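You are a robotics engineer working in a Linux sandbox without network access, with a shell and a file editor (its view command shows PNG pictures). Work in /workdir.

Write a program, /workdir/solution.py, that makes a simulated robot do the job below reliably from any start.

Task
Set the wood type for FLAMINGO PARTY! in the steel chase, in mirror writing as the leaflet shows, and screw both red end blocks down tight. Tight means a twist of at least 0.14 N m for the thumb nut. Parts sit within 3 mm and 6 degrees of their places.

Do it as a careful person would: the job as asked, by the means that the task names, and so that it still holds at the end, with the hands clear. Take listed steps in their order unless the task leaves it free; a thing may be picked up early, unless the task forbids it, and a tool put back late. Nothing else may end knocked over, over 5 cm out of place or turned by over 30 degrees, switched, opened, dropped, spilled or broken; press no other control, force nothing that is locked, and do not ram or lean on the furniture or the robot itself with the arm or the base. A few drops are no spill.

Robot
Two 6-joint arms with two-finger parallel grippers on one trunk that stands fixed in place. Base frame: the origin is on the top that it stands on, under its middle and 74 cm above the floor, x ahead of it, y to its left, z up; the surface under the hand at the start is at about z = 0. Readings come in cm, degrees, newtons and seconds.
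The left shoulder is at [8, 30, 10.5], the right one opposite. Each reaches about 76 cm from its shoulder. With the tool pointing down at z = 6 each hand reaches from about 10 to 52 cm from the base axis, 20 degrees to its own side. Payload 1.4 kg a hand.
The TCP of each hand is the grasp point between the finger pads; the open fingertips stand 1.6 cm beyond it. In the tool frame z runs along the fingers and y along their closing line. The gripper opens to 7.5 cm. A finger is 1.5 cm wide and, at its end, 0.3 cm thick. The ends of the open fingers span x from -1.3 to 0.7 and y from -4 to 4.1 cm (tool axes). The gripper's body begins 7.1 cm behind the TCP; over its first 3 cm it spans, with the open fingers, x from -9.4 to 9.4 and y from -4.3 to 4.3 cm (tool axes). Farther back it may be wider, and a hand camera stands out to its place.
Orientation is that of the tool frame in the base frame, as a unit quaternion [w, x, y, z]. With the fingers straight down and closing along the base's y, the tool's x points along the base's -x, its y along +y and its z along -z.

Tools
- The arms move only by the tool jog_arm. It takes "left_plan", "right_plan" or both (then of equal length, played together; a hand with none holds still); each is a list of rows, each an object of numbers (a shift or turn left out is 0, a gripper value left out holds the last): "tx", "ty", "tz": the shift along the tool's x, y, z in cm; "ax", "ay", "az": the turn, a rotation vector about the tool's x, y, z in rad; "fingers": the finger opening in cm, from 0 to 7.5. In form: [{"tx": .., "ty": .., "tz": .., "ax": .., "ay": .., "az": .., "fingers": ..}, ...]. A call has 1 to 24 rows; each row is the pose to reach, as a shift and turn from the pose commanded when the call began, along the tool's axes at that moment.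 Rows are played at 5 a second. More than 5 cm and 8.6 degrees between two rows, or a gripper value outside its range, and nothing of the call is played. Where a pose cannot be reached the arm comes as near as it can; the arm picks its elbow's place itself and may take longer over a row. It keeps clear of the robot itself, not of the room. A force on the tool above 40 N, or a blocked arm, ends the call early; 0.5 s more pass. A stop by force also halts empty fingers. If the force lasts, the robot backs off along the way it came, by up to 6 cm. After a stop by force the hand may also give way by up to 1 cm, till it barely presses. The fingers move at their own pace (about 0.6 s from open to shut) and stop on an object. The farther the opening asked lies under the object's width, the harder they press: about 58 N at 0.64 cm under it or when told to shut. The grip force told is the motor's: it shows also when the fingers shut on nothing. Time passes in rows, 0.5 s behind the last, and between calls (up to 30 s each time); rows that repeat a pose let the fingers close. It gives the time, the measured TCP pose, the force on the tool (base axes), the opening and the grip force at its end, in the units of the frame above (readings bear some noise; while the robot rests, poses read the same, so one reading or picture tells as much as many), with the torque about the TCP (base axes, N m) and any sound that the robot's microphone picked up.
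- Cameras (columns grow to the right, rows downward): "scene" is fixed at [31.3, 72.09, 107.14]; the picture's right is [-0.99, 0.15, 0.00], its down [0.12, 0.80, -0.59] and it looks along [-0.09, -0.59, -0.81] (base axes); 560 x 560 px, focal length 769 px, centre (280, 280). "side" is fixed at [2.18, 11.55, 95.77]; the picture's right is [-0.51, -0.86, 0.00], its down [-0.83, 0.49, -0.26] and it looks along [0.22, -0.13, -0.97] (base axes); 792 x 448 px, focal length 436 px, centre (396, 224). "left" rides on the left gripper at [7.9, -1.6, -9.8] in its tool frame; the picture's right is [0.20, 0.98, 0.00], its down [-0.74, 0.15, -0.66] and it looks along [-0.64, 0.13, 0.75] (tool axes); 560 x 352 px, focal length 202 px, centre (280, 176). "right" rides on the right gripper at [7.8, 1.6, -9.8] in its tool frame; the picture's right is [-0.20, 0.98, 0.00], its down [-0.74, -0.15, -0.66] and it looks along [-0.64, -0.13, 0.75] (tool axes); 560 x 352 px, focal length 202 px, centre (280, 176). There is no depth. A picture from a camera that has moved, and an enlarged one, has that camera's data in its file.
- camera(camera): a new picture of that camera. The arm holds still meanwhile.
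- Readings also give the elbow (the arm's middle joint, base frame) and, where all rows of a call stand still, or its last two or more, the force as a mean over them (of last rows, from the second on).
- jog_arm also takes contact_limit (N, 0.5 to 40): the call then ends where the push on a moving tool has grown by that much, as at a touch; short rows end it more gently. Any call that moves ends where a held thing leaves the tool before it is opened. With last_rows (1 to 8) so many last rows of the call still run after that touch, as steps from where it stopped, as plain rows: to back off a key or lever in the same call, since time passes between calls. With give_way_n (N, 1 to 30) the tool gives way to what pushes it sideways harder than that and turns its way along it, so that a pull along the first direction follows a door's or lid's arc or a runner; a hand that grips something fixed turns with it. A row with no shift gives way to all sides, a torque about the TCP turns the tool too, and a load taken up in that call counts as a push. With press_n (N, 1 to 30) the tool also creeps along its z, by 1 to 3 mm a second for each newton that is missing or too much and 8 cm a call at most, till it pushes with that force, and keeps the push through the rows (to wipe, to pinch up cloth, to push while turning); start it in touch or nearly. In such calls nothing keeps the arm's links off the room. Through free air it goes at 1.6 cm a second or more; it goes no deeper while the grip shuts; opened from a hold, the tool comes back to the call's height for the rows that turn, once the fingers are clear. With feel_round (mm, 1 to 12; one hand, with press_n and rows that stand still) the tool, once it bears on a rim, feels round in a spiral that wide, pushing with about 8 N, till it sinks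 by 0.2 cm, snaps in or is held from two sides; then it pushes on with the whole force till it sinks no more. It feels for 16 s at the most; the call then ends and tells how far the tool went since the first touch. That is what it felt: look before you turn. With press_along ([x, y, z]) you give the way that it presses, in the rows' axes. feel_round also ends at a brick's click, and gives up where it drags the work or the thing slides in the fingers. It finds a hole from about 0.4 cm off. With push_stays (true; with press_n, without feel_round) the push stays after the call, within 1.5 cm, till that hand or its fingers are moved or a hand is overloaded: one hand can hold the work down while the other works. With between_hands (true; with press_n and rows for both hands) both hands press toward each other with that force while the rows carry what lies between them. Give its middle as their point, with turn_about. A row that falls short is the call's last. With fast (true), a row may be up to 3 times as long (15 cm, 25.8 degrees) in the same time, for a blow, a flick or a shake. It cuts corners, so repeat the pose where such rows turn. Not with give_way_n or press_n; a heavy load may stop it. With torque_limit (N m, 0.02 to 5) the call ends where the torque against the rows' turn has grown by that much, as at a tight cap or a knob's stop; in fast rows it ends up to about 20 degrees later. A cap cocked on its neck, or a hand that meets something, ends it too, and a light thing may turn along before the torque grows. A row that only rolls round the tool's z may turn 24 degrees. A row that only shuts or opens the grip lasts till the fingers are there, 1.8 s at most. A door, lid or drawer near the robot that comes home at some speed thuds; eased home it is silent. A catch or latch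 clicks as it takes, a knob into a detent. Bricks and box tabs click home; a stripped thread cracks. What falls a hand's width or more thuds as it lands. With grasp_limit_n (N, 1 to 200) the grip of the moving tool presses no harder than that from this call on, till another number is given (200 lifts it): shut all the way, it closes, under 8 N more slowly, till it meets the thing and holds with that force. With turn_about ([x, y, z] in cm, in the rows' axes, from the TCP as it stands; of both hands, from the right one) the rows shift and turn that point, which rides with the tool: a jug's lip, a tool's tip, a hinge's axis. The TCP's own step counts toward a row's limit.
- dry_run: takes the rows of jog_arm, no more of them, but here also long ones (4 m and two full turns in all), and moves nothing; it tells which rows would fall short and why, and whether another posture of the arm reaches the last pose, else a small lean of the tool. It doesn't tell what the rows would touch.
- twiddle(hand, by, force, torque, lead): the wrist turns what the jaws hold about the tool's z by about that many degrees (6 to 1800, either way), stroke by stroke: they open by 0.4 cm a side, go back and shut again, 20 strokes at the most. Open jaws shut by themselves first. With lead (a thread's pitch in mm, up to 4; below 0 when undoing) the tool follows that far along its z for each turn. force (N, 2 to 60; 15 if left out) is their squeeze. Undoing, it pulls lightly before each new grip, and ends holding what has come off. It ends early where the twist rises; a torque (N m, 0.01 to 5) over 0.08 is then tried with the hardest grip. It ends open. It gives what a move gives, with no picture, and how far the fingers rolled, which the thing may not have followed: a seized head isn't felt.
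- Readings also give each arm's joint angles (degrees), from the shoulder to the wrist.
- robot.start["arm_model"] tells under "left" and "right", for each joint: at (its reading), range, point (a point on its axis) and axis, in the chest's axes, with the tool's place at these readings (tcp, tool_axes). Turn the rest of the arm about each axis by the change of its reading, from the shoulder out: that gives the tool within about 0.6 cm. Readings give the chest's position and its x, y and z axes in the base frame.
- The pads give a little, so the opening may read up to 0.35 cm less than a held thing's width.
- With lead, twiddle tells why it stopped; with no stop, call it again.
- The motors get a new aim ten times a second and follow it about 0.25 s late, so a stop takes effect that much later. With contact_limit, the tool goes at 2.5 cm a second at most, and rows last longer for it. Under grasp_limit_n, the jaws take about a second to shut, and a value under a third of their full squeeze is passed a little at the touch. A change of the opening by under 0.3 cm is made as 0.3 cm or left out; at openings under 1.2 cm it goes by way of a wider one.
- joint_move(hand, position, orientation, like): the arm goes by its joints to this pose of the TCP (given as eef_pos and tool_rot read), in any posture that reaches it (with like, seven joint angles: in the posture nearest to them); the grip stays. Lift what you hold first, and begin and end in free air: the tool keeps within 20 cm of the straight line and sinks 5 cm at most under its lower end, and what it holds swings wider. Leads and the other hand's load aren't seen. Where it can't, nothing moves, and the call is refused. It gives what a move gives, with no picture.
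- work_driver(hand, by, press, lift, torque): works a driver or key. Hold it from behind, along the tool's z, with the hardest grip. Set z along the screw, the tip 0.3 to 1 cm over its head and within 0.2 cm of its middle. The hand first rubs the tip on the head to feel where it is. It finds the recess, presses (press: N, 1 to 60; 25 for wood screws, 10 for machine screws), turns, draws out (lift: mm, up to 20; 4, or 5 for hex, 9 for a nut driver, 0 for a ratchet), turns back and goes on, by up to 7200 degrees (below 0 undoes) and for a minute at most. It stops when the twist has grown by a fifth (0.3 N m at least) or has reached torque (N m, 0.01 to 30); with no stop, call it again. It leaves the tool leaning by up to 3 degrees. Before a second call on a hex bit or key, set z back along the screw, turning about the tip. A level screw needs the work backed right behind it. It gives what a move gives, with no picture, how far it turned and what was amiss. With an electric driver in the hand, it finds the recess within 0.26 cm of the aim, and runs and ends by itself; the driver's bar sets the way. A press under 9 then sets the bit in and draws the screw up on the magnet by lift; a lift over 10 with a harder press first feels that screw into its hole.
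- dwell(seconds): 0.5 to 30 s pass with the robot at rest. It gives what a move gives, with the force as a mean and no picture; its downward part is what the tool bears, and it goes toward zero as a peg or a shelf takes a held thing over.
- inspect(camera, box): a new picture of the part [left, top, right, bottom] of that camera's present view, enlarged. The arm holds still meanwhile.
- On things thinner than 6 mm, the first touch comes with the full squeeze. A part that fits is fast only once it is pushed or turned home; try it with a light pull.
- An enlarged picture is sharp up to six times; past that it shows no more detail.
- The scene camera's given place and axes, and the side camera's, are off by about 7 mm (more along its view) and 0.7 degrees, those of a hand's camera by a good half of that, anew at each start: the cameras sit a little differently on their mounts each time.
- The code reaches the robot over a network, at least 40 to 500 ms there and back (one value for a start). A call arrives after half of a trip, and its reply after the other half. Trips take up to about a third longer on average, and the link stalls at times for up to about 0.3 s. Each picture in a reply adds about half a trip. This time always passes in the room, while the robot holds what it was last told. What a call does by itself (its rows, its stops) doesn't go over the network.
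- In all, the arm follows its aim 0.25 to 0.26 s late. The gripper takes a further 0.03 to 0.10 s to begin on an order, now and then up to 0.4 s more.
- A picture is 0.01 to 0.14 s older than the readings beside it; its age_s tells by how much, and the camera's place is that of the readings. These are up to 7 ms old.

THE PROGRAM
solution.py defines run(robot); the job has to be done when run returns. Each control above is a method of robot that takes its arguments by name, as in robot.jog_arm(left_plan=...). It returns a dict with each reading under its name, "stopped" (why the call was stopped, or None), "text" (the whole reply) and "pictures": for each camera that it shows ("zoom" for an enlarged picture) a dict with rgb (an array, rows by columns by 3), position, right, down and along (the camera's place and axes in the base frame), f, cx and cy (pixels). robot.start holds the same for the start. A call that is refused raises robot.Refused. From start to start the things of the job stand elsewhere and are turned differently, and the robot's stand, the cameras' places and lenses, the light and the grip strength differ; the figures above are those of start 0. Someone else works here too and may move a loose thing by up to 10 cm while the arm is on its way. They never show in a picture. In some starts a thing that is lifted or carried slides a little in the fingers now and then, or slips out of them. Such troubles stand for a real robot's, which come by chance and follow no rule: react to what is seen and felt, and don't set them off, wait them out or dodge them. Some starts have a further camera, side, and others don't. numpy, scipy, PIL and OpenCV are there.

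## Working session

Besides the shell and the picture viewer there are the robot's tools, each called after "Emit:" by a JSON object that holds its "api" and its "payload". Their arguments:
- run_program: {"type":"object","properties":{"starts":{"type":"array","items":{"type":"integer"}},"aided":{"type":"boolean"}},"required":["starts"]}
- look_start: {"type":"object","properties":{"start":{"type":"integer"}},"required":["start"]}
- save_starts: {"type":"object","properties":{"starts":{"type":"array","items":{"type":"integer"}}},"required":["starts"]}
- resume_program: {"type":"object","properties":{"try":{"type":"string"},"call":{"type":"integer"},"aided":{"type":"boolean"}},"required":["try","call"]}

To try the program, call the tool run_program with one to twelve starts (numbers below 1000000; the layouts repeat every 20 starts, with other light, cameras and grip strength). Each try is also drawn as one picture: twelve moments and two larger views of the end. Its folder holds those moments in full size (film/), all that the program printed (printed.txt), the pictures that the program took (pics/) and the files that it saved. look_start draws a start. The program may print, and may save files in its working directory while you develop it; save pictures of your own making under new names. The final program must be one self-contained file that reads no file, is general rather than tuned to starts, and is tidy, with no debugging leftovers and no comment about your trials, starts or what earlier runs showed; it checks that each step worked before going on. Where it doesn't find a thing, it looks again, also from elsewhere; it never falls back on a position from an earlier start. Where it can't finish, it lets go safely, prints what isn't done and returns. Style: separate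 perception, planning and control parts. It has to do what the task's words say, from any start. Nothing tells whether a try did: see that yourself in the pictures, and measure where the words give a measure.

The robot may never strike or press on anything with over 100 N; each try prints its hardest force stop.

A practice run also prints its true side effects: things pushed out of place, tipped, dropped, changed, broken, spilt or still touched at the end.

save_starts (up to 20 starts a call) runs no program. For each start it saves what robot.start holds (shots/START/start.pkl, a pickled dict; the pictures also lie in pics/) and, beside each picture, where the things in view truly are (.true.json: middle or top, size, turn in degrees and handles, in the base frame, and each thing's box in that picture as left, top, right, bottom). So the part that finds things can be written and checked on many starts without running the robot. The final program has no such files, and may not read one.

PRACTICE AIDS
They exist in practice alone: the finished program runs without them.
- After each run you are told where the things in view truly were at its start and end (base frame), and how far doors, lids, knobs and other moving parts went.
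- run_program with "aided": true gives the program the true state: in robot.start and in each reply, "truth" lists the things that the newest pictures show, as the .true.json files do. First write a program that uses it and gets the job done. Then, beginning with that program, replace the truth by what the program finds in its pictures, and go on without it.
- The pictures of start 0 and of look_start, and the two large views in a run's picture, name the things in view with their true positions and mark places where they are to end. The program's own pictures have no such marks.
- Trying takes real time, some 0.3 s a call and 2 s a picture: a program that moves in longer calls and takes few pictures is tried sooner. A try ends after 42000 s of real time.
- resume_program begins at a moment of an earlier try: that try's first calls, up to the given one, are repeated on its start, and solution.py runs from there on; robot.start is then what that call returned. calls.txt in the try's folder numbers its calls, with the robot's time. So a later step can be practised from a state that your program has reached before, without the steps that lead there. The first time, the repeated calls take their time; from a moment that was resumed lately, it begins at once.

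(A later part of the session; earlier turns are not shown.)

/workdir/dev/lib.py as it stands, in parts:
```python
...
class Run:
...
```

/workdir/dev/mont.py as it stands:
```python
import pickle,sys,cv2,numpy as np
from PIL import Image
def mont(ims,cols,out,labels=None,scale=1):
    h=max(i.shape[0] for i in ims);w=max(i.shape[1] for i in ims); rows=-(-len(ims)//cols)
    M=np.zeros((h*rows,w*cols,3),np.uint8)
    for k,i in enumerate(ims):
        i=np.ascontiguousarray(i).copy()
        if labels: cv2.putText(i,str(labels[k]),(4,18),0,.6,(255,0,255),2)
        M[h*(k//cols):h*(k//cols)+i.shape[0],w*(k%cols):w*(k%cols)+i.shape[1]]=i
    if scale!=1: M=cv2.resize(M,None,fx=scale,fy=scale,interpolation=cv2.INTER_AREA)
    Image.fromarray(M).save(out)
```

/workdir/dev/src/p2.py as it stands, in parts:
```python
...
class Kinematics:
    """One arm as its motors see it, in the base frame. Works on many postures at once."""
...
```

```bash
cd /workdir/dev; cat src/p6.py; cat harness.py; cat lib.py; cat summ.py tr.sh build.sh e0.py e4.py
```

```text
# ======================================================================================
# The job
# ======================================================================================

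NUT_TORQUE = 0.2        # N m; well over the 0.14 that count as tight
RETRY_STEPS = ((0, 0, 0), (0, 0.1, 0), (0.12, 0, 2), (-0.12, 0, -2))    # across and along the row, turn


@dataclass
class Load:
    """A part in a hand."""
    hand: Hand
    shape: Shape
    hold: np.ndarray    # its pose in the tool
    span: float

    @property
    def pose(self):
        return self.hand.pose @ self.hold

    def tool_for(self, pose):
        return pose @ inv(self.hold)

    def above(self, pose):
        return lifted(self.tool_for(pose), self.shape, self.hold)


class Job:
    def __init__(self, robot):
        pictures = robot.start['pictures']
        mat = find_mat(pictures.values())
        if mat is None:
            mat = find_mat(robot.camera(camera=name)['pictures'][name] for name in pictures)
        if mat is None:
            raise GiveUp("the cutting mat isn't to be seen")
        hands = {side: Hand(robot, side, inv(mat)) for side in SIDES}
        self.bench = Bench()
        self.planner = Planner(self.bench, {side: hand.model for side, hand in hands.items()})
        self.arms = Arms(hands, self.planner)
        self.eyes = Eyes(robot, hands, inv(mat))
        self.scout = Scout(self.arms, self.eyes, self.planner, self.bench)
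        self.load = None
        self.last_seen = None   # where the part in question was last
        self.left_at = None     # the place in the chase at which it was let go

    def run(self):
        self.persist(self.scout.get_bearings)
        for shape, seat in seats_in_order()[len(self.bench.seated):]:
            self.persist(self.install, shape, seat)
        self.persist(self.arms.park)

    def persist(self, step, *arguments):
        """Starts a step anew for as long as there is hope for it."""
        for attempt in range(16):
            try:
                if attempt:
                    self.recover()
                return step(*arguments)
            except Interrupted as reason:
                trouble = reason
        raise GiveUp(trouble)

    def recover(self):
        """Brings the busy hand up into free air, and notices if it has lost its part."""
        load = self.load
        if load is not None:
            load.hand.grip(0)
            if not load.hand.has(load.span):
                self.last_seen, self.load = load.pose[:3, 3], None
        if self.arms.busy_side is not None:
            hand = self.arms.hands[self.arms.busy_side]
            if self.load is None and hand.is_shut:
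                hand.grip(hand.width + 0.9)
            hand.rise()

    def withdraw(self):
        """Lets go of the load and takes both hands away, as far as that can be done."""
        with suppress(Interrupted, GiveUp):
            self.recover()
            if self.load is not None:
                self.put_aside(np.eye(4))
        with suppress(Interrupted):
            if self.load is not None:
                self.set_down(self.bench.fallen(self.load.shape, self.load.pose).pose)
            self.arms.park()

    def install(self, shape, seat):
        if self.load is not None:
            self.put_aside(seat)
        if self.left_at is None:
            self.fetch(shape, seat)
            if self.load.shape is not shape:
                raise Interrupted(f'the {self.load.shape.name} is in the way')
            self.bring_to_seat(seat)
        if shape is NUT:
            self.tighten()
        part = self.check_seat(shape)
        stand_off = apply(inv(self.bench.chase @ seat), part.pose[:3, 3])[1]
        self.bench.book(shape, shift(y=max(stand_off, 0)) @ self.left_at)
        self.last_seen = self.left_at = None

    # ---- fetching ----

    def choose_grasp(self, shape, seat):
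        """The best grasp of a part of that kind or, failing that, of one that is in its way."""
        wanted = self.bench.of_kind(shape)
        beside = [part for part in self.bench.loose if part.quality > GOOD_FIT and part not in wanted
                  and any(distance(part.pose, other.pose) < 5 for other in wanted)]
        for parts in (wanted, beside):
            options = [(grasp.cost + 2 * (part.shape is not shape) + (not part.certain), grasp, part)
                       for part in parts for grasp in self.planner.grasps(part, seat, self.arms.busy_side)]
            for _, grasp, part in sorted(options, key=lambda option: option[0])[:25]:
                if self.arms.use(grasp.side).can_reach(grasp.hover, grasp.tool):
                    return grasp, part
        for part in wanted:
            self.last_seen = part.centre
            self.bench.forget(part)
        raise Interrupted(f'no hand can take the {shape.name}')

    def approach(self, shape, seat):
        """Takes a hand over the part to fetch. Gives the grasp, and the part as seen from there."""
        self.scout.find(shape, self.last_seen)
        grasp, part = self.choose_grasp(shape, seat)
        if not part.may_be(shape):
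            shape = part.shape
        hand = self.arms.use(grasp.side)
        hand.rise()
        hand.travel(grasp.hover, fingers=max(grasp.opening, 4.5))
        self.last_seen = part.centre
        self.scout.survey(hand.side, but=part)
        closeup = self.eyes.closeup(part.centre, shape.radius + 0.8, 60)
        seen = identify(closeup, self.bench, part)
        self.bench.forget(part)
        if seen.quality <= GOOD_FIT or not is_new(closeup, seen, self.bench.fixed()):
            raise Interrupted(f"the {shape.name} isn't where it was")
        self.bench.note(seen)
        if seen.shape is not shape and seen.is_upright:
            raise Interrupted(f'the {seen.shape.name} was taken for the {shape.name}')
        for option in self.planner.grasps(seen, seat, hand.side):
            if (option.side == hand.side and option.cost < grasp.cost + 2
                    and distance(option.tool, grasp.tool) < 2 and angle_between(option.tool, grasp.tool) < 15):
                return option, seen
        raise Interrupted(f'the {shape.name} needs another grasp')

    def fetch(self, shape, seat):
        grasp, part = self.approach(shape, seat)
        hand, shape = self.arms.hands[grasp.side], part.shape
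        top = apply(part.pose, shape.corners)[:, 2].max()
        above = shift(z=top + 0.6 - apply(grasp.tool, Z * FINGER_REACH)[2]) @ grasp.tool
        hand.glide((above, 3), fingers=grasp.opening)
        hand.settle(above, 0.25, tries=2)
        hand.glide((grasp.tool, 3))
        if distance(hand.pose, grasp.tool) < 0.6:
            hand.settle(grasp.tool, 0.12)
        if distance(hand.pose, grasp.tool) > 0.35:
            raise Interrupted(f"the fingers didn't get round the {shape.name}")
        hold = squared(inv(hand.pose) @ part.pose, shape)
        hand.grip(0)
        if not hand.has(grasp.span):
            raise Interrupted(f"the fingers didn't shut on the {shape.name}")
        self.bench.forget(part)
        self.load = Load(hand, shape, hold, grasp.span)
        hand.glide((shift(z=1) @ hand.pose, 2), (grasp.hover, 2))

    def carry_over(self, pose):
        """Takes the load over a pose, and looks how it lies in the fingers by then."""
        load = self.load
        load.hand.travel(load.above(pose))
        self.inspect_load()

    def inspect_load(self):
        load = self.load
        self.scout.look(load.hand.side)
        if not load.hand.has(load.span):
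            raise Interrupted(f'the {load.shape.name} has slipped out')
        closeup = self.eyes.closeup(apply(load.pose, load.shape.middle), load.shape.radius + 0.3, 80)
        part = fit_held(closeup, load.hand.pose, load.shape, load.hold)
        if part.quality > 0.45:
            load.hold = inv(load.hand.pose) @ part.pose

    def let_go(self, gap):
        load = self.load
        load.hand.relax()
        load.hand.grip(load.span + 2 * gap)
        self.last_seen, self.load = load.pose[:3, 3], None
        load.hand.rise()

    def put_aside(self, seat):
        """Leaves the load on the mat, where it can be taken in a better way."""
        load = self.load
        hand = self.arms.use(load.hand.side)
        places = self.planner.stopovers(hand.side, load.shape, load.hold, seat, load.pose[:3, 3])
        pose = next((pose for pose in islice(places, 40)
                     if hand.can_reach(load.above(pose), load.tool_for(pose))), None)
        if pose is None:
            raise GiveUp(f'there is no place to put the {load.shape.name} down')
        self.carry_over(pose)
        self.set_down(pose)

    def set_down(self, pose):
        load = self.load
        tool = load.tool_for(pose)
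        load.hand.glide((shift(z=0.7) @ tool, 3), (shift(z=-0.2) @ tool, 3))
        self.bench.note(self.bench.fallen(load.shape, pose))
        self.let_go(0.7)

    # ---- seating ----

    def bring_to_seat(self, seat):
        """Puts the load in its place in the chase and lets go."""
        load = self.load
        hand, shape = load.hand, load.shape
        insert = {NUT: self.start_nut, END_BLOCK: self.thread_on}.get(shape, self.slide_in)
        for across, along, angle in RETRY_STEPS:
            goal = self.planner.goal(hand.side, shape, load.hold, seat)
            if goal is None or not self.arms.use(hand.side).can_reach(load.above(goal), load.tool_for(goal)):
                break
            place = inv(self.bench.chase) @ goal
            self.carry_over(goal)
            if self.eyes.wide.located and not self.scout.chase_seen:
                self.scout.look_for_chase()
            elif self.planner.suits(shape, load.hold, seat, self.bench.chase @ place, HOLD_SLACK):
                if insert(shift(across, along) @ place @ turn(Z, angle)):
                    self.left_at = place
                    return self.let_go(0.45)
                hand.rise()
        raise Interrupted(f"the {shape.name} doesn't go into its place as it is held")

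    def is_down(self):
        return self.load.pose[2, 3] < CHASE_FLOOR + 0.35

    def slide_in(self, place):
        """Dips one edge of a block into its row, finds the wall with it, and packs the block."""
        load, hand, chase = self.load, self.load.hand, self.bench.chase
        across, along, up = chase[:3, :3].T
        x, y, z = place[:3, 3]
        entry = shift(y=max(self.bench.row_end(x) + load.shape.width / 2 - y, 0) + ENTRY_GAP) @ place
        tilted = turn(Y, -ENTRY_TILT, entry[:3, 3] - X * TYPE_LENGTH / 2) @ entry

        def dipped(short, depth):
            """The tool's pose with that edge so short of the wall, and so far below the wall's top."""
            return load.tool_for(chase @ shift(short, 0, CHASE_TOP - z - depth) @ tilted)

        hand.glide((dipped(0.38, -1.5), 3), (dipped(0.38, -0.5), 2))
        hand.settle(dipped(0.38, -0.5), 0.15)
        level, home = load.tool_for(chase @ entry), load.tool_for(chase @ place)
        hand.push((dipped(0.38, 0.35), 3, -0.3 * up),
                  (dipped(0.12, 0.4), 3, -0.5 * up - 3 * across),
                  (dipped(0, 0.45), 4, -0.5 * up - 3.5 * across),
                  (level, 5, -2 * up - 2.5 * across),
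                  (level, 2, -2 * up))
        if not self.is_down():
            return False
        hand.push((level, 1, -up), (home, 3, -up - along), (home, 3, -up - 3 * along))
        return True

    def onto_stud(self, place):
        """Lowers the load's hole onto the stud. Each miss is seen, and made up for in the next go."""
        load, hand = self.load, self.load.hand
        for _ in range(3):
            tool = load.tool_for(self.bench.chase @ shift(z=STUD_TOP - place[2, 3]) @ place)
            hand.glide((shift(z=0.4) @ tool, 3))
            hand.settle(shift(z=0.4) @ tool, 0.12)
            hand.glide((shift(z=-0.2) @ tool, 3), (shift(z=-0.85) @ tool, 3))
            hand.relax()
            self.inspect_load()
            if load.pose[2, 3] < STUD_TOP - 0.25:
                return True
            hand.glide((shift(z=0.4) @ hand.pose, 1))
        return False

    def thread_on(self, place):
        """Puts an end block over its stud, and rocks it down into its row."""
        load, hand = self.load, self.load.hand
        if not self.onto_stud(shift(y=0.05) @ place):
            return False
        for angle in (0, 2.5, 5):
            hand.push(*[(load.tool_for(self.bench.chase @ place @ turn(Z, share * angle)), rows, -2.5 * Z)
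                        for share, rows in ((0, 4), (1, 3), (-1, 6), (0, 3))[:4 if angle else 2]])
            if self.is_down():
                return True
        return False

    def start_nut(self, place):
        return self.onto_stud(place)

    def tighten(self):
        """Screws the nut that sits on its stud down, till two strokes in a row meet the torque."""
        seated = self.left_at[2, 3]
        height, stops = NUT_START, 0
        for count in range(40):
            if count % 4 == 0 or stops:
                height = self.check_seat(NUT, height - seated).pose[2, 3]
                if stops >= 2 and height < seated + 0.2:
                    return
                tips = np.r_[apply(self.bench.chase, self.left_at[:3, 3])[:2], max(height + 0.25, seated + 0.4)]
                stroke = self.planner.stroke(tips)
                if stroke is None:
                    raise GiveUp('no hand can turn a thumb nut')
            side, first, last = stroke
            hand, tool = self.arms.use(side), reaching(tips, first)
            hand.travel(shift(z=1.2) @ tool, fingers=NUT_OPENING)
            hand.glide((tool, 3))
            hand.settle(tool, 0.15)
            hand.grip(0)
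            if hand.has(2 * NUT_RADIUS):
                stops = stops + 1 if hand.twist(40 if stops else first - last, NUT_TORQUE) else 0
            hand.grip(NUT_OPENING)
            hand.rise(tool[2, 3] + 1.2)
        raise GiveUp("a thumb nut doesn't come tight")

    def check_seat(self, shape, rise=0.0):
        """The part that was left in the chase, as seen there; if in doubt, from a second place."""
        highest = NUT_START + 0.25 if shape is NUT else CHASE_FLOOR + 0.4
        for second_look in (False, True):
            if second_look:
                self.scout.look_at(apply(self.bench.chase, self.left_at[:3, 3]))
            else:
                self.scout.look(self.arms.busy_side)
            pose = self.bench.chase @ shift(z=rise) @ self.left_at
            part = fit_seated(self.eyes.closeup(apply(pose, shape.middle), shape.radius + 0.4, 70), shape, pose)
            if part.quality > SEATED_FIT[shape.body] and part.pose[2, 3] < highest and tilt_of(part.pose) < 8:
                return part
        self.left_at = None
        raise Interrupted(f"the {shape.name} isn't in its place")


def run(robot):
    job = None
    try:
        job = Job(robot)
        job.run()
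    except GiveUp as reason:
        done = len(job.bench.seated) if job else 0
        print(f'Stopped: {reason}.')
        print('Not in place or not tight:', ', '.join(shape.name for shape, _ in seats_in_order()[done:]) or 'none')
        if job:
            job.withdraw()


# ---------------------------------------------------------------- development harness
import pickle as _pk, time as _tm, traceback as _tb, types as _ty
np.set_printoptions(precision=2,suppress=True,linewidth=250)
_out=None; _R=None
def _fmt(v):
    if isinstance(v,Part): return f'<{v.shape.name}{"" if v.certain else "?"} q{v.quality:.2f} {_fmt(v.pose)}>'
    if isinstance(v,Shape): return v.name
    if isinstance(v,Grasp): return f'G({v.side} c{v.cost:.1f} d{v.direct:d} o{v.opening:.1f} {_fmt(v.tool)})'
    if isinstance(v,Hand): return v.side
    if isinstance(v,View): return f'V{int(v.located)}'
    if isinstance(v,np.ndarray) and v.shape==(4,4):
        P=v if v[2,2]>0 else v@FINGERS_DOWN
        return '[%.2f %.2f %.2f y%.1f t%.1f]'%(*v[:3,3],yaw_of(P),tilt_of(P))
    if isinstance(v,(tuple,list)): return '('+' '.join(_fmt(x) for x in v[:6])+')'
    if isinstance(v,float): return f'{v:.2f}'
    if callable(v) or isinstance(v,(Bench,Job,Eyes,Planner,Scout)): return ''
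    return str(v)
def LOG(*a):
    if _out: print(f'#{_R.n} t{_R.t:.0f}',*[_fmt(x) for x in a],file=_out,flush=True)
class _Logged:
    def __init__(s,robot):
        s._r=robot; s.start=robot.start; s.Refused=robot.Refused; s.n=0; s.t=0; s.truth=None
        s.f=open('calls.pkl','wb'); _pk.dump(dict(robot.start),s.f)
    def __getattr__(s,name):
        def f(**kw):
            try: r=getattr(s._r,name)(**kw)
            except s.Refused as e:
                _pk.dump((name,kw,str(e)),s.f); s.f.flush(); LOG('REFUSED',name,str(e)[:200]); raise
            s.n+=1; s.t=r.get('t',s.t); s.truth=r.get('truth',s.truth); d=dict(r)
            d['pictures']={k:{**p,'rgb':cv2.imencode('.png',np.ascontiguousarray(p['rgb']),[cv2.IMWRITE_PNG_COMPRESSION,1])[1]} for k,p in r.get('pictures',{}).items()}
            _pk.dump((name,kw,d),s.f); s.f.flush()
            if r.get('stopped') or any('of reach' in k or 'short' in k for k in r) or name=='twiddle' or 'feel_round' in kw or 'torque_limit' in kw or 'sound' in r['text']: LOG('  !',name,r.get('stopped'),{k:v for k,v in r.items() if not k.startswith(('left_','right_','chest','text','pictures','truth','stopped')) and k!='t' and 'allow' not in k},*([r['left_torque'],r['right_torque']] if 'torque_limit' in kw else []))
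            return r
        return f
def _trace(owner,name,args=True,post=None):
    fn=owner[name] if isinstance(owner,dict) else getattr(owner,name,None)
    if fn is None: return
    def w(*a,**k):
        try: r=fn(*a,**k)
        except (Interrupted,GiveUp) as e:
            if not getattr(e,'told',0): e.told=1; LOG(name,'RAISED',repr(e))
            raise
        if post: post(r,*a,**k)
        else: LOG(name,*(a if args else ()),'->',r)
        return r
    if isinstance(owner,dict): owner[name]=w
    else: setattr(owner,name,w)
def _moved(r,h,*legs,**k):
    g=legs[-1][0]; LOG('   glide',h,g,'err',h.pose[:3,3]-g[:3,3],np.degrees(log6(h.pose@inv(g))[3:]).round(1),'F',h.force,'w',h.width)
def _cases():
    f=open('cases.pkl','wb'); G=globals(); of=View.__init__
    def tagged(v,*a):
        of(v,*a); v.n=_R.n
    View.__init__=tagged
    def pack(x):
        if isinstance(x,Shape): return ('shape',x.name)
        if isinstance(x,Part): return ('part',x.shape.name,x.pose,x.quality,x.certain)
        if isinstance(x,Bench): return ('bench',x.chase,[pack(p) for p in x.loose],[(s.name,p) for s,p in x.seated])
        return x
    def hook(n):
        fn=G[n]
        def w(v,*a,**k):
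            A=[pack(x) for x in a]; r=fn(v,*a,**k); _pk.dump((n,v.n,v.pose,v.gain,A,pack(r)),f); f.flush(); return r
        G[n]=w
    for n in ('recognise','identify','fit_held','fit_seated','find_fingertip','fit_chase'): hook(n)
def _install():
    G=globals(); _cases()
    for n in ('recognise','recognise_fallen','identify','fit_held','fit_seated'): _trace(G,n,False)
    _trace(G,'find_chase',False); _trace(G,'fit_chase',False); _trace(G,'find_fingertip',False)
    _trace(Hand,'glide',post=_moved); _trace(Hand,'travel',post=lambda r,h,g,**k:_moved(r,h,(g,1)))
    _trace(Hand,'push',post=lambda r,h,*l:_moved(r,h,*l))
    _trace(Hand,'twist',post=lambda r,h,d,t:LOG('   twist',h,d,r,h.width,h.pose))
    _trace(Hand,'grip',post=lambda r,h,o,*n:LOG('   grip',h,o,'w',h.width,h.pose))
    _trace(Eyes,'take_in',post=lambda r,e,c,p:LOG('  look',c,r,*([e.hands[c].pose] if c in e.hands else [])))
    _trace(Eyes,'check_fingertips',post=lambda r,e,h:LOG('fingertips',r,h.model.state[20:23],np.degrees(h.model.state[23:])))
    for n in ('choose_grasp','fetch','put_aside','install','bring_to_seat','slide_in','thread_on','onto_stud','check_seat','recover','withdraw')+TRACE: _trace(Job,n)
    for n in ('look_at','find'): _trace(Scout,n)
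    for n in ('fetch','bring_to_seat'): _checkpointed(n)
TRACE=()
_SH={s.name:s for v in SHAPES_BY_COLOUR.values() for s in v}
def _plain(o): return {k:v for k,v in o.__dict__.items() if isinstance(v,(np.ndarray,np.generic,float,int,bool,str,type(None)))}
def _checkpointed(name):
    fn=getattr(Job,name)
    def w(j,*a):
        b=j.bench; l=j.load
        d=dict(hands={s:(_plain(h),_plain(h.model)) for s,h in j.arms.hands.items()},job=_plain(j),scout=_plain(j.scout),arms=_plain(j.arms),gains=j.eyes.gains,chase=b.chase,
          loose=[(p.shape.name,_plain(p)) for p in b.loose],seated=[(s.name,p) for s,p in b.seated],load=l and (l.hand.side,l.shape.name,l.hold,l.span),args=[x.name if isinstance(x,Shape) else x for x in a],name=name)
        with open('ckpt.pkl','ab') as f: _pk.dump((_R.n,d),f)
        LOG('CKPT',name,*a[:1]); return fn(j,*a)
    setattr(Job,name,w)
def resumed(robot,run,n):
    import os
    folder=f'/workdir/runs/{run}/'
    with open(folder+'calls.pkl','rb') as f: robot.start=_pk.load(f)
    robot.f.seek(0); robot.f.truncate(); _pk.dump(robot.start,robot.f)
    with open(folder+'ckpt.pkl','rb') as f:
        while True:
            k,d=_pk.load(f)
            if k==n: break
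    j=Job(robot); b=j.bench
    for s,(h,m) in d['hands'].items(): j.arms.hands[s].__dict__.update(h); j.arms.hands[s].model.__dict__.update(m)
    j.__dict__.update(d['job']); j.scout.__dict__.update(d.get('scout',{'chase_lost':False})); j.arms.__dict__.update(d['arms']); j.eyes.gains=d['gains']; b.chase=d['chase']
    b.loose=[Part(_SH[n],**{k:v for k,v in p.items()}) for n,p in d['loose']]; b.seated=[(_SH[n],p) for n,p in d['seated']]
    l=d['load']; j.load=l and Load(j.arms.hands[l[0]],_SH[l[1]],l[2],l[3])
    return j,d['args'][-1]
_run0=run
def main(robot): return _run0(robot)
def run(robot):
    global _out,_R
    _out=open('trace.txt','w'); _R=_Logged(robot); _install(); t=_tm.process_time()
    try: main(_R)
    except Exception: s=_tb.format_exc(); LOG(s); print(s.strip().split('\n')[-1][:200])
    print('calls',_R.n,'t',_R.t,'cpu',round(_tm.process_time()-t))
import glob,os,pickle,time,json,sys
_d=os.path.dirname(os.path.abspath(__file__))
for _f in sorted(glob.glob(_d+'/src/p*.py')): exec(compile(open(_f).read(),_f,'exec'))
from mont import mont
np.set_printoptions(precision=2,suppress=True,linewidth=200)
def overlay(v,parts,chase=None):
    im=np.clip(v.rgb,0,255).astype(np.uint8).copy()
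    for p in parts:
        d=v.draw(p.shape,p.pose); e=(cv2.dilate(d,np.ones((2,2)))!=cv2.erode(d,np.ones((2,2)))); im[e]=(0,255,255)
    if chase is not None:
        for u in v.project(apply(chase,CHASE_POINTS)).clip(-9e3,9e3): cv2.circle(im,(int(u[0]+.5),int(u[1]+.5)),1,(255,0,255),-1)
    return im
def show(p): return f'{p.shape.name} q{p.quality:.2f} e{p.evidence:.1f} {p.pose[:3,3]} yaw {yaw_of(p.pose):.1f} tilt {tilt_of(p.pose):.1f}'
SH={s.name:s for v in SHAPES_BY_COLOUR.values() for s in v}
def stream(path):
    out=[]
    with open(path,'rb') as f:
        while True:
            try: out.append(pickle.load(f))
            except EOFError: return out
def rundir(r): return r if '/' in r else f'/workdir/runs/{r}'
class Run:
    def __init__(s,r):
        L=stream(rundir(r)+'/calls.pkl'); s.start=L[0]; s.calls=[None]+[c for c in L[1:] if not isinstance(c[2],str)]; s.name=r
        try: s.cases=stream(rundir(r)+'/cases.pkl')
        except FileNotFoundError: s.cases=[]
    def pic(s,n):
        p=dict(list(s.calls[n][2]['pictures'].values())[0]); p['rgb']=cv2.imdecode(p['rgb'],1); return p
    def unpack(s,x):
        if isinstance(x,tuple) and x and isinstance(x[0],str):
            if x[0]=='shape': return SH[x[1]]
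            if x[0]=='part': return Part(SH[x[1]],x[2],x[3],0,*x[4:])
            if x[0]=='bench': return Bench(x[1],[s.unpack(p) for p in x[2]],[(SH[n],p) for n,p in x[3]])
        return x
    def get(s,*names):
        for name,n,pose,gain,A,r in s.cases:
            if name in names and n: yield name,n,View(s.pic(n),pose,gain),[s.unpack(a) for a in A],s.unpack(r)

def crop(v,parts,point,r=2.6,size=240):
    im=overlay(v,parts); z=size/2/r/v.scale(point); o=size/2-z*v.project(point)
    return cv2.warpAffine(im,np.c_[z*np.eye(2),o],(size,size),flags=cv2.INTER_LINEAR)
# short summary of a run's trace: troubles
import sys,re,glob
for pat in sys.argv[1:]:
  for d in sorted(glob.glob(f'/workdir/runs/{pat}*')):
    L=open(d+'/trace.txt').read().split('\n'); out=[]; taps=0; prev=''
    for l in L:
        n=l.split(' ')[0]
        if 'RAISED' in l or 'REFUSED' in l: out.append(n+' '+re.sub(r'.*(RAISED|REFUSED) ','',l)[:100].replace('Interrupted','').replace('the ',''))
        elif 'Error' in l or 'DROP' in l: out.append(l[:100])
        elif 'put_aside' in l: out.append(n+' aside')
        elif ' slide_in' in l and 'False' in l: out.append(n+' slide-fail')
        elif ' thread_on' in l and 'False' in l: out.append(n+' thread-fail')
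        elif ' onto_stud' in l: out.append(f'taps{taps-1}'+('' if 'True' in l else '-fail')); taps=0
        elif 'CKPT bring' in l: taps=0
        elif 'fit_held' in l: taps+=1
        elif 'recognise_fallen' in l: out.append('f')
        elif ' look_at' in l and int(n[1:])>50: out.append('@')
        elif re.match(r'#\d+ t\d+   ! ',l) and 'dry_run' not in l and 'torque' not in l and 'None {}' not in l: out.append(n+' '+l.split('!')[1][:100])
        elif ' install ' in l: out.append('['+l.split()[3][:2]+']')
    print(d.split('/')[-1],' '.join(out).replace('] [',','),'\n')
#!/bin/bash
# tr.sh RUN from to [grep -v pattern]
awk -v a=$2 -v b=$3 '{n=substr($1,2)+0; if(n>=a&&n<=b)print}' /workdir/runs/$1/trace.txt | grep -Ev "${4:-glide|fit_chase|  look |CKPT|recover|report  inter}" | sed -E 's/ t[0-9]+ / /; s/ +/ /g' | cut -c1-${W:-190}
#!/bin/bash
# build.sh [experiment.py] | build.sh final
cd /workdir/dev
if [ "$1" = final ]; then cat src/p*.py > ../solution.py; else cat src/p*.py harness.py $1 > ../solution.py; fi
python -m py_compile ../solution.py && wc -l ../solution.py

def main(robot):
    j,seat=resumed(robot,'013_start7',50)
    load=j.load; hand=load.hand
    goal=j.planner.goal(hand.side,load.shape,load.hold,seat); place=inv(j.bench.chase)@goal
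    for dx,yaw,dz in [(0,0,0),(0.2,0,0),(-0.2,0,0),(0.35,0,0),(0,3,0),(0.1,-3,0),(-0.3,0,0),(0,0,0.2),(0.1,0,-0.2),(0,0,0)]:
        j.carry_over(j.bench.chase@place); goal=j.bench.chase@place
        ok=j.slide_in(j.nudged(goal,dx,0,dz)@turn(Z,yaw))
        print(dx,yaw,dz,ok,apply(inv(j.bench.chase@place),load.pose[:3,3]),round(yaw_of(load.pose),1),j.bench.chase[:2,3],hand.force)
        hand.relax(); hand.rise()
```

```bash
cd /workdir/dev; W=200 ./tr.sh 017_start6 28 80 'fit_chase|CKPT'; ls ../runs/017_start6 ../runs/017_start6/film
```

```text
#28 recognise -> <N q0.90 [-2.46 -27.69 -0.00 y-0.1 t0.1]>
#29 recognise -> <!? q0.91 [4.54 -16.45 -0.00 y0.5 t0.1]>
#30 recognise -> <A q0.94 [-10.25 -34.03 -0.30 y-95.0 t17.1]>
#31 recognise -> <T q0.93 [-9.49 -16.44 -0.01 y0.1 t0.1]>
#31 recognise -> <M? q0.63 [-2.48 -22.07 0.00 y-0.0 t0.1]>
#31 recognise -> <F q0.93 [-9.49 -22.07 0.00 y0.3 t0.1]>
#31 look_at [ -9 -27] (right) -> True
#32 find_fingertip -> [256.5 191.5]
#33 find_fingertip -> None
#33 fingertips False [ 0.42 -0.17 0.01] [ 0.2 0.03 -0.15]
#35 glide right [3.09 -21.99 11.60 y5.4 t0.0] err [-0.07 0.02 0.08] [-0.1 -0.1 -0.1] F [-1. -0.2 0.3] w 7.49
#36 look right V1 [3.00 -22.06 11.62 y5.2 t0.2]
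#37 recognise -> <G q0.93 [4.52 -22.09 -0.00 y-0.5 t0.2]>
#37 recognise -> <!? q0.92 [4.51 -16.48 -0.00 y0.7 t0.1]>
#38 recognise -> <M q0.89 [-2.49 -22.09 0.00 y-0.1 t0.1]>
#38 look_at [ 3 -22] (right) -> True
#39 find_fingertip -> [279.5 179.5]
#40 find_fingertip -> [300.5 169.5]
#40 fingertips True [ 0.32 -0.23 0.44] [ 0.02 -0.09 0.06]
#42 glide right [0.08 -4.95 11.60 y34.4 t0.0] err [-0.15 -0.08 0.07] [ 0. 0.4 -0.5] F [ 0. -0.9 0.4] w 7.49
#43 look right V1 [-0.18 -5.28 11.49 y33.9 t1.3]
#43 look_at [ 0 -5] (right) -> True
#44 find_fingertip -> [280. 177.5]
#45 find_fingertip -> [281. 177.5]
#45 fingertips True [ 0.33 -0.36 0.42] [-0.57 -0.13 0.16]
#45 find F None -> None
#46 choose_grasp F [2.70 -8.62 0.42 y0.0 t0.0] -> (G(right c1.2 d1 o4.0 [-9.48 -22.06 2.80 y90.3 t0.1]) <F q0.93 [-9.49 -22.07 0.00 y0.3 t0.1]>)
#47 glide right [-9.48 -22.06 6.30 y90.3 t0.1] err [ 0.02 -0.05 0.05] [-0.1 -0.1 -0.2] F [0.6 0.5 0.3] w 4.49
#48 look right V1 [-9.34 -22.02 6.43 y90.2 t0.7]
#49 identify -> <F q0.93 [-9.50 -22.07 0.00 y0.1 t0.4]>
#50 glide right [-9.48 -22.06 4.50 y90.1 t0.4] err [ 0.02 -0.01 -0.05] [-0. 0.3 -0.1] F [-0.2 0.9 0.3] w 3.99
#51 glide right [-9.48 -22.06 2.80 y90.1 t0.4] err [-0.03 0.05 -0.05] [-0.2 0.3 0.2] F [-0.2 -0.4 -0.3] w 3.99
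#52 grip right 0 w 2.51 [-9.53 -22.03 2.69 y90.0 t0.7]
#53 glide right [-9.48 -22.06 6.31 y90.1 t0.4] err [-0.08 -0.06 -0.09] [ 0.2 0.3 -0.3] F [-0.1 0.6 -1.3] w 2.51
#53 fetch F [2.70 -8.62 0.42 y0.0 t0.0] -> None
#55 ! jog_arm stopped in row 7 (right hand): the held thing left the tool; the commanded pose is now the measured one {}
#55 travel RAISED Interrupted('the right arm was stopped: stopped in row 7 (right hand): the held thing left the tool; the commanded pose is now the measured one')
#56 grip right 0 w 0.00 [-2.34 -8.60 6.23 y90.0 t0.2]
#57 grip right 0.90 w 0.99 [-2.35 -8.62 6.21 y89.8 t0.2]
#57 recover -> None
#59 glide right [-2.27 -8.61 11.60 y32.1 t0.0] err [-0.11 0.01 -0.04] [-0.3 0.3 -0. ] F [-1.1 -0.4 -0.3] w 7.49
#60 look right V1 [-2.48 -8.52 11.50 y32.2 t0.6]
#61 recognise_fallen -> <F? q0.97 [-2.73 -10.41 0.79 y179.2 t90.0]>
#61 recognise -> <F? q0.97 [-2.73 -10.41 0.79 y179.2 t90.0]>
#61 look_at [-2.35 -8.66 3.48] -> True
#61 find F [-2.35 -8.66 3.48] -> None
#62 choose_grasp F [2.70 -8.62 0.42 y0.0 t0.0] -> (G(right c7.0 d0 o4.0 [-2.75 -12.09 1.98 y-90.7 t25.0]) <F? q0.97 [-2.73 -10.41 0.79 y179.2 t90.0]>)
#64 glide right [-2.75 -12.09 5.48 y-90.7 t25.0] err [-0.03 -0.05 -0.12] [-0.5 0.2 0.1] F [ 1. 0.1 -0.3] w 4.49
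#65 look right V1 [-2.52 -12.27 5.53 y-90.6 t24.6]
#66 recognise_fallen -> <F? q0.94 [-2.76 -10.44 0.79 y-0.5 t89.9]>
#66 recognise -> <F? q0.94 [-2.76 -10.44 0.79 y-0.5 t89.9]>
#66 identify -> <F? q0.94 [-2.76 -10.44 0.79 y-0.5 t89.9]>
#67 glide right [-2.77 -12.11 3.63 y-90.5 t24.9] err [-0.02 0.1 0. ] [-0. 0.1 -0.1] F [-0.1 -0.4 0. ] w 3.99
#68 glide right [-2.77 -12.11 1.98 y-90.5 t24.9] err [ 0. -0.01 -0. ] [-0. 0.3 -0.4] F [ 0.4 -1. 0.6] w 3.99
#69 grip right 0 w 2.48 [-2.72 -12.14 1.97 y-90.6 t24.9]
#70 glide right [-2.77 -12.11 5.48 y-90.5 t24.9] err [-0.13 -0.06 -0.06] [-0. 0.3 -0.1] F [-0.1 -0.5 0.1] w 2.48
#70 fetch F [2.70 -8.62 0.42 y0.0 t0.0] -> None
#70 bring_to_seat RAISED Interrupted("the F doesn't go into its place as it is held")
#71 grip right 0 w 2.48 [-2.87 -12.16 5.43 y-90.6 t24.9]
#72 glide right [-2.87 -12.16 6.43 y-90.6 t24.9] err [-0.1 0.01 -0.01] [-0. 0.1 0.1] F [-0.7 0. -0.5] w 2.48
#72 recover -> None
#72 put_aside RAISED GiveUp('there is no place to put the F down')
#73 grip right 0 w 2.48 [-2.97 -12.14 6.41 y-90.5 t24.9]
#73 recover -> None
#73 put_aside RAISED GiveUp('there is no place to put the F down')
#74 glide right [-2.97 -12.14 1.77 y-90.5 t25.0] err [0.58 0.13 0.55] [ 0.6 -1.5 -0.1] F [0.5 0.7 2.4] w 2.51
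#76 grip right 4.00 w 3.99 [-2.34 -11.97 2.40 y-90.2 t25.6]
#77 glide right [-2.34 -11.97 6.40 y-90.2 t25.6] err [-0.12 -0.02 -0.1 ] [-0.1 0.2 0.1] F [-0.5 -0.2 0.1] w 3.99
#78 glide right [-8.94 -39.00 11.10 y-35.5 t0.0] err [-0.1 0.1 -0.05] [ 0.2 0.2 -0.2] F [-1.3 0.2 0.3] w 3.99
#78 withdraw -> None
../runs/017_start6:
calls.pkl
calls.txt
cases.pkl
ckpt.pkl
film
film.png
pics
printed.txt
solution.py
trace.txt

../runs/017_start6/film:
00_0s.png
01_11s.png
02_16s.png
03_27s.png
04_38s.png
05_45s.png
06_57s.png
07_62s.png
08_75s.png
09_89s.png
10_95s.png
11_101s.png
```

```bash
cd /workdir/dev; W=200 ./tr.sh 017_start9 170 200 'fit_chase|CKPT'; python summ.py 017_start9 017_start8| cut -c1-1500
```

```text
#171 grip left 3.50 w 3.50 [-2.60 -0.67 3.19 y-90.3 t23.3]
#172 glide left [-2.60 -0.67 6.19 y-90.3 t23.3] err [-0.04 0.04 0.18] [-0.2 -0.2 -0. ] F [ 0.6 -0.4 -0.1] w 3.50
#172 bring_to_seat [2.70 -1.56 0.42 y0.0 t0.0] -> None
#173 look left V1 [-2.63 -0.67 6.31 y-90.4 t23.6]
#174 fit_seated -> <I q0.87 [-2.42 -1.17 0.60 y-0.9 t1.7]>
#174 check_seat I -> <I q0.87 [-2.42 -1.17 0.60 y-0.9 t1.7]>
#174 install I [2.70 -1.56 0.42 y0.0 t0.0] -> None
#174 find N None -> None
#175 glide left [-6.06 39.00 11.10 y11.3 t0.0] err [-0.03 0.03 0.11] [ 0.2 -0.1 -0. ] F [0.5 0.6 0.1] w 3.50
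#176 choose_grasp N [2.70 -0.05 0.42 y0.0 t0.0] -> (G(right c1.6 d1 o4.0 [-2.45 -27.09 2.80 y-90.1 t20.1]) <N q0.91 [-2.45 -27.69 -0.00 y179.9 t0.1]>)
#177 glide right [-2.45 -27.09 6.31 y-90.1 t20.1] err [ 0.07 -0.13 0.12] [0.1 0. 0.1] F [ 0.8 -0.6 0.1] w 4.50
#178 look right V1 [-2.28 -27.12 6.37 y-90.1 t19.7]
#179 identify -> <N q0.96 [-2.50 -27.73 0.01 y-179.9 t0.1]>
#180 glide right [-2.50 -27.14 4.41 y-89.9 t20.0] err [0.01 0.13 0.02] [-0. 0.1 0.1] F [ 0. -0.6 0.6] w 4.00
#181 glide right [-2.50 -27.14 2.81 y-89.9 t20.0] err [ 0.09 -0. -0.03] [0. 0.1 0. ] F [0.6 0.3 0.4] w 4.00
#182 grip right 0 w 2.50 [-2.42 -27.23 2.75 y-89.8 t20.0]
#183 glide right [-2.50 -27.14 6.31 y-89.9 t20.0] err [-0.05 0.25 -0.05] [0. 0.3 0.2] F [-0.2 0. 0.2] w 2.50
#183 fetch N [2.70 -0.05 0.42 y0.0 t0.0] -> None
#185 ! jog_arm stopped in row 9 (right hand): the held thing left the tool; the commanded pose is now the measured one {}
#185 travel RAISED Interrupted('the right arm was stopped: stopped in row 9 (right hand): the held thing left the tool; the commanded pose is now the measured one')
#186 grip right 0 w 0.00 [-2.06 -21.10 6.50 y-52.1 t12.8]
#187 grip right 0.90 w 1.00 [-2.07 -21.08 6.50 y-52.1 t12.8]
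#187 recover -> None
#189 glide right [-1.98 -21.36 11.60 y8.2 t0.0] err [0.25 0.04 0.04] [0.1 0.2 0.1] F [-0.9 -0.3 0. ] w 7.50
#190 look right V1 [-1.72 -21.31 11.60 y8.5 t0.3]
#191 recognise -> <L? q-0.58 [-4.40 -20.48 -0.00 y64.2 t0.1]>
#192 recognise -> <!? q0.92 [4.52 -16.48 -0.00 y0.5 t0.1]>
#192 look_at [ -2.07 -21.38 3.67] -> True
#194 glide right [4.61 -16.46 11.60 y14.4 t0.0] err [-0.12 0.07 0.09] [ 0.3 0.1 -0.3] F [-1.5 0. -1.2] w 7.50
#195 look right V1 [4.51 -16.53 11.69 y13.8 t0.3]
#196 recognise -> <! q0.94 [4.51 -16.47 -0.00 y0.2 t0.0]>
#196 look_at [ 4.52 -16.48 1.14] -> True
#197 glide right [-10.54 -39.00 11.10 y-34.4 t0.0] err [ 0.12 -0.07 0.17] [-0.3 0.1 0.3] F [0.3 0.6 0.4] w 7.50
#198 look scene V1
#199 recognise_fallen -> <N? q0.92 [-3.60 -20.84 0.90 y63.7 t90.0]>
#199 recognise -> <N? q0.92 [-3.60 -20.84 0.90 y63.7 t90.0]>
#200 recognise -> <A q0.86 [-19.49 -29.34 -0.60 y12.7 t0.0]>
017_start9 f f f f [F,L,A,M,I] #185  jog_arm stopped in row 9 (right hand): the held thing left the tool; the commanded pose is now the  #185 ('right arm was stopped: stopped in row 9 (right hand): held thing left tool; @ @ f f f f #210 ("N doesn't go into its place as it is held") #220 aside [N,G,O] #315  jog_arm stopped in row 5 (left hand): the held thing left the tool; the commanded pose is now the m #315 ('left arm was stopped: stopped in row 5 (left hand): held thing left tool; t f @ #321 ('no hand can take flamingo') f @ f #336 ("flamingo doesn't go into its place as it is held") #338 GiveUp('there is no place to put flamingo down') #339 GiveUp('there is no place to put flamingo down') 

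017_start8 f f [F,L,A,M,I] #180 ("N doesn't go into its place as it is held") #189 aside #202 ("N doesn't go into its place as it is held") #215 aside [N,G,O] f [fl,P] #347  jog_arm None {'right hand out of reach, approached as far as the arm can': "row 2 (row 2: the arm w #347 ('right arm was stopped: right hand out of reach, approached as far as arm can') #355  jog_arm None {'right hand out of reach, approached as far as the arm can': "row 2 (row 2: the arm w #355 ('right arm was stopped: right hand out of reach, approached as far as arm can') #364  jog_arm None {'right hand out of reach, approached as far as the arm can': "row 2 (row 2: the arm w #364 ('right arm was stopped: right hand out of reach, approached as far as arm can') #372  jog_arm None {'right hand out of reach, approached as far as the arm can': "row 2 (row 2: the arm w #372 ('right arm was stopped: right hand out of reach, approached as far as arm can') #380  jog_arm None {'right hand out of reach, approached as far as the arm can': "row 2 (row 2: the arm w #380 ('right arm was stopped: right hand out of reach, approached as far as arm can') #389  jog_arm None {'right hand out of reach, approached as far as the arm can': "row 2 (row 2: the arm w #389 ('right arm was stopped: right hand out of reach, approached as far as arm can') #398  jog_arm None {'right hand out of reach, approached as far as the arm can': "row 2 (row 2: the arm w #398 ('right arm was stopped: right hand out of reach, approached as far a
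```

```bash
cd /workdir/dev; cat t32.py; cat fake.py | head -50; cat ed.py; python - <<'E'
from lib import *
R=Run('017_start6')
k=Kinematics(R.start,'right'); print(k.home,k.limits,k.points,k.axes,k.home_tool,sep='\n')
E
```

```text
from lib import *
for lean in (-25,0,20,45):
    hold=inv(reaching((0,0,1),-90,lean)); print(lean,tilt_of(levelled(hold)),end='; ')
for sh in (TYPE['M'],TYPE['I'],END_BLOCK,NUT):
  for f in (turn(X,90),turn(Y,90),turn(X,180)):
    H=righting_holds(sh,f)
    if H: b=min(H,key=lambda h:h[2]); print(sh.name,len(H),'span %.2f cost %.1f left %.0f'%(b[1],b[2],tilt_of(levelled(b[0]))))
R=Run('013_start18'); 
for name,n,v,A,r in R.get('fit_seated'):
    if n==978:
        b=Bench(flat(-5.02,0.17),[],seats_in_order()[:18]); t=time.time()
        for pt in spots(v,'brass',b.parts()):
            p=recognise(v,b,'brass',pt); print(pt,show(p),p.centre,time.time()-t,is_new(v,p,b.fixed()))
# a kinematic stand-in to catch plain coding errors: replays start pictures, moves perfectly
from lib import *
class Fake:
    class Refused(Exception): pass
    def __init__(s,n):
        s.start=pickle.load(open(f'../shots/{n}/start.pkl','rb'))
st=Fake(0).start; mat=find_mat(st['pictures'].values()); R=Fake(0)
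hands={sd:Hand(R,sd,inv(mat)) for sd in SIDES}; B=Bench(chase=flat(-5,.19)); P=Planner(B,{k:h.model for k,h in hands.items()})
for sd in SIDES:
    print(sd,P.feasible(sd,[P.parking(sd)]),P.parking(sd)[:3,3],[len(P.viewpoints(sd,np.array(p))) for p in Job.FIRST_SIGHTS[sd]],P.viewpoints(sd,np.array(Job.FIRST_SIGHTS[sd][0]))[0][:3,3])
S=seats_in_order()
for i,pose in ((0,flat(-9.5,-22)),(4,flat(7,16,0,168)),(2,flat(4.5,22,0,180)),(16,flat(6,11)),(18,flat(14,-10))):
    t=time.time(); p=Part(S[i][0],pose); G=P.grasps(p,S[i][1]); g=G[0]
    print(S[i][0].name,len(G),g.side,g.cost,g.direct,inv(g.hold)[:3,3],tilt_of(g.tool@FINGERS_DOWN),time.time()-t)
    if not g.direct: t=time.time(); q=next(P.stopovers(g.side,p.shape,g.hold,S[i][1],p.centre)); print(q[:3,3],yaw_of(q),time.time()-t)
    print(np.abs(squared(g.hold,p.shape)-g.hold).max())
def sub(f,a,b):
    f='/workdir/dev/src/'+f+'.py'; s=open(f).read(); assert s.count(a)==1,(f,s.count(a),a); open(f,'w').write(s.replace(a,b))
def between(f,a,b,new):
    f='/workdir/dev/src/'+f+'.py'; s=open(f).read(); assert s.count(a)==1,(f,s.count(a),a); i=s.index(a); j=s.index(b,i+1) if b else len(s); open(f,'w').write(s[:i]+new+s[j:])
[ 0.44 26.24 73.64 81.66 89.57  0.59]
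[[-148.  173.]
 [ -88.  118.]
 [   2.  175.]
 [ -88.   88.]
 [   2.  178.]
 [-118.  118.]]
[[  5.99 -30.     6.42]
 [  7.99 -29.98  10.51]
 [ 19.66 -29.89  34.19]
 [ 44.83 -29.7   35.9 ]
 [ 48.58 -29.67  28.39]
 [ 44.53 -29.68  24.97]]
[[ 0.    0.    1.  ]
 [-0.01  1.    0.  ]
 [-0.01  1.    0.  ]
 [-0.01  1.    0.  ]
 [-1.   -0.01  0.03]
 [-0.03  0.01 -1.  ]]
[[ -1.     0.    -0.03  39.78]
 [  0.     1.     0.01 -29.57]
 [  0.03   0.01  -1.    12.  ]
 [  0.     0.     0.     1.  ]]
```

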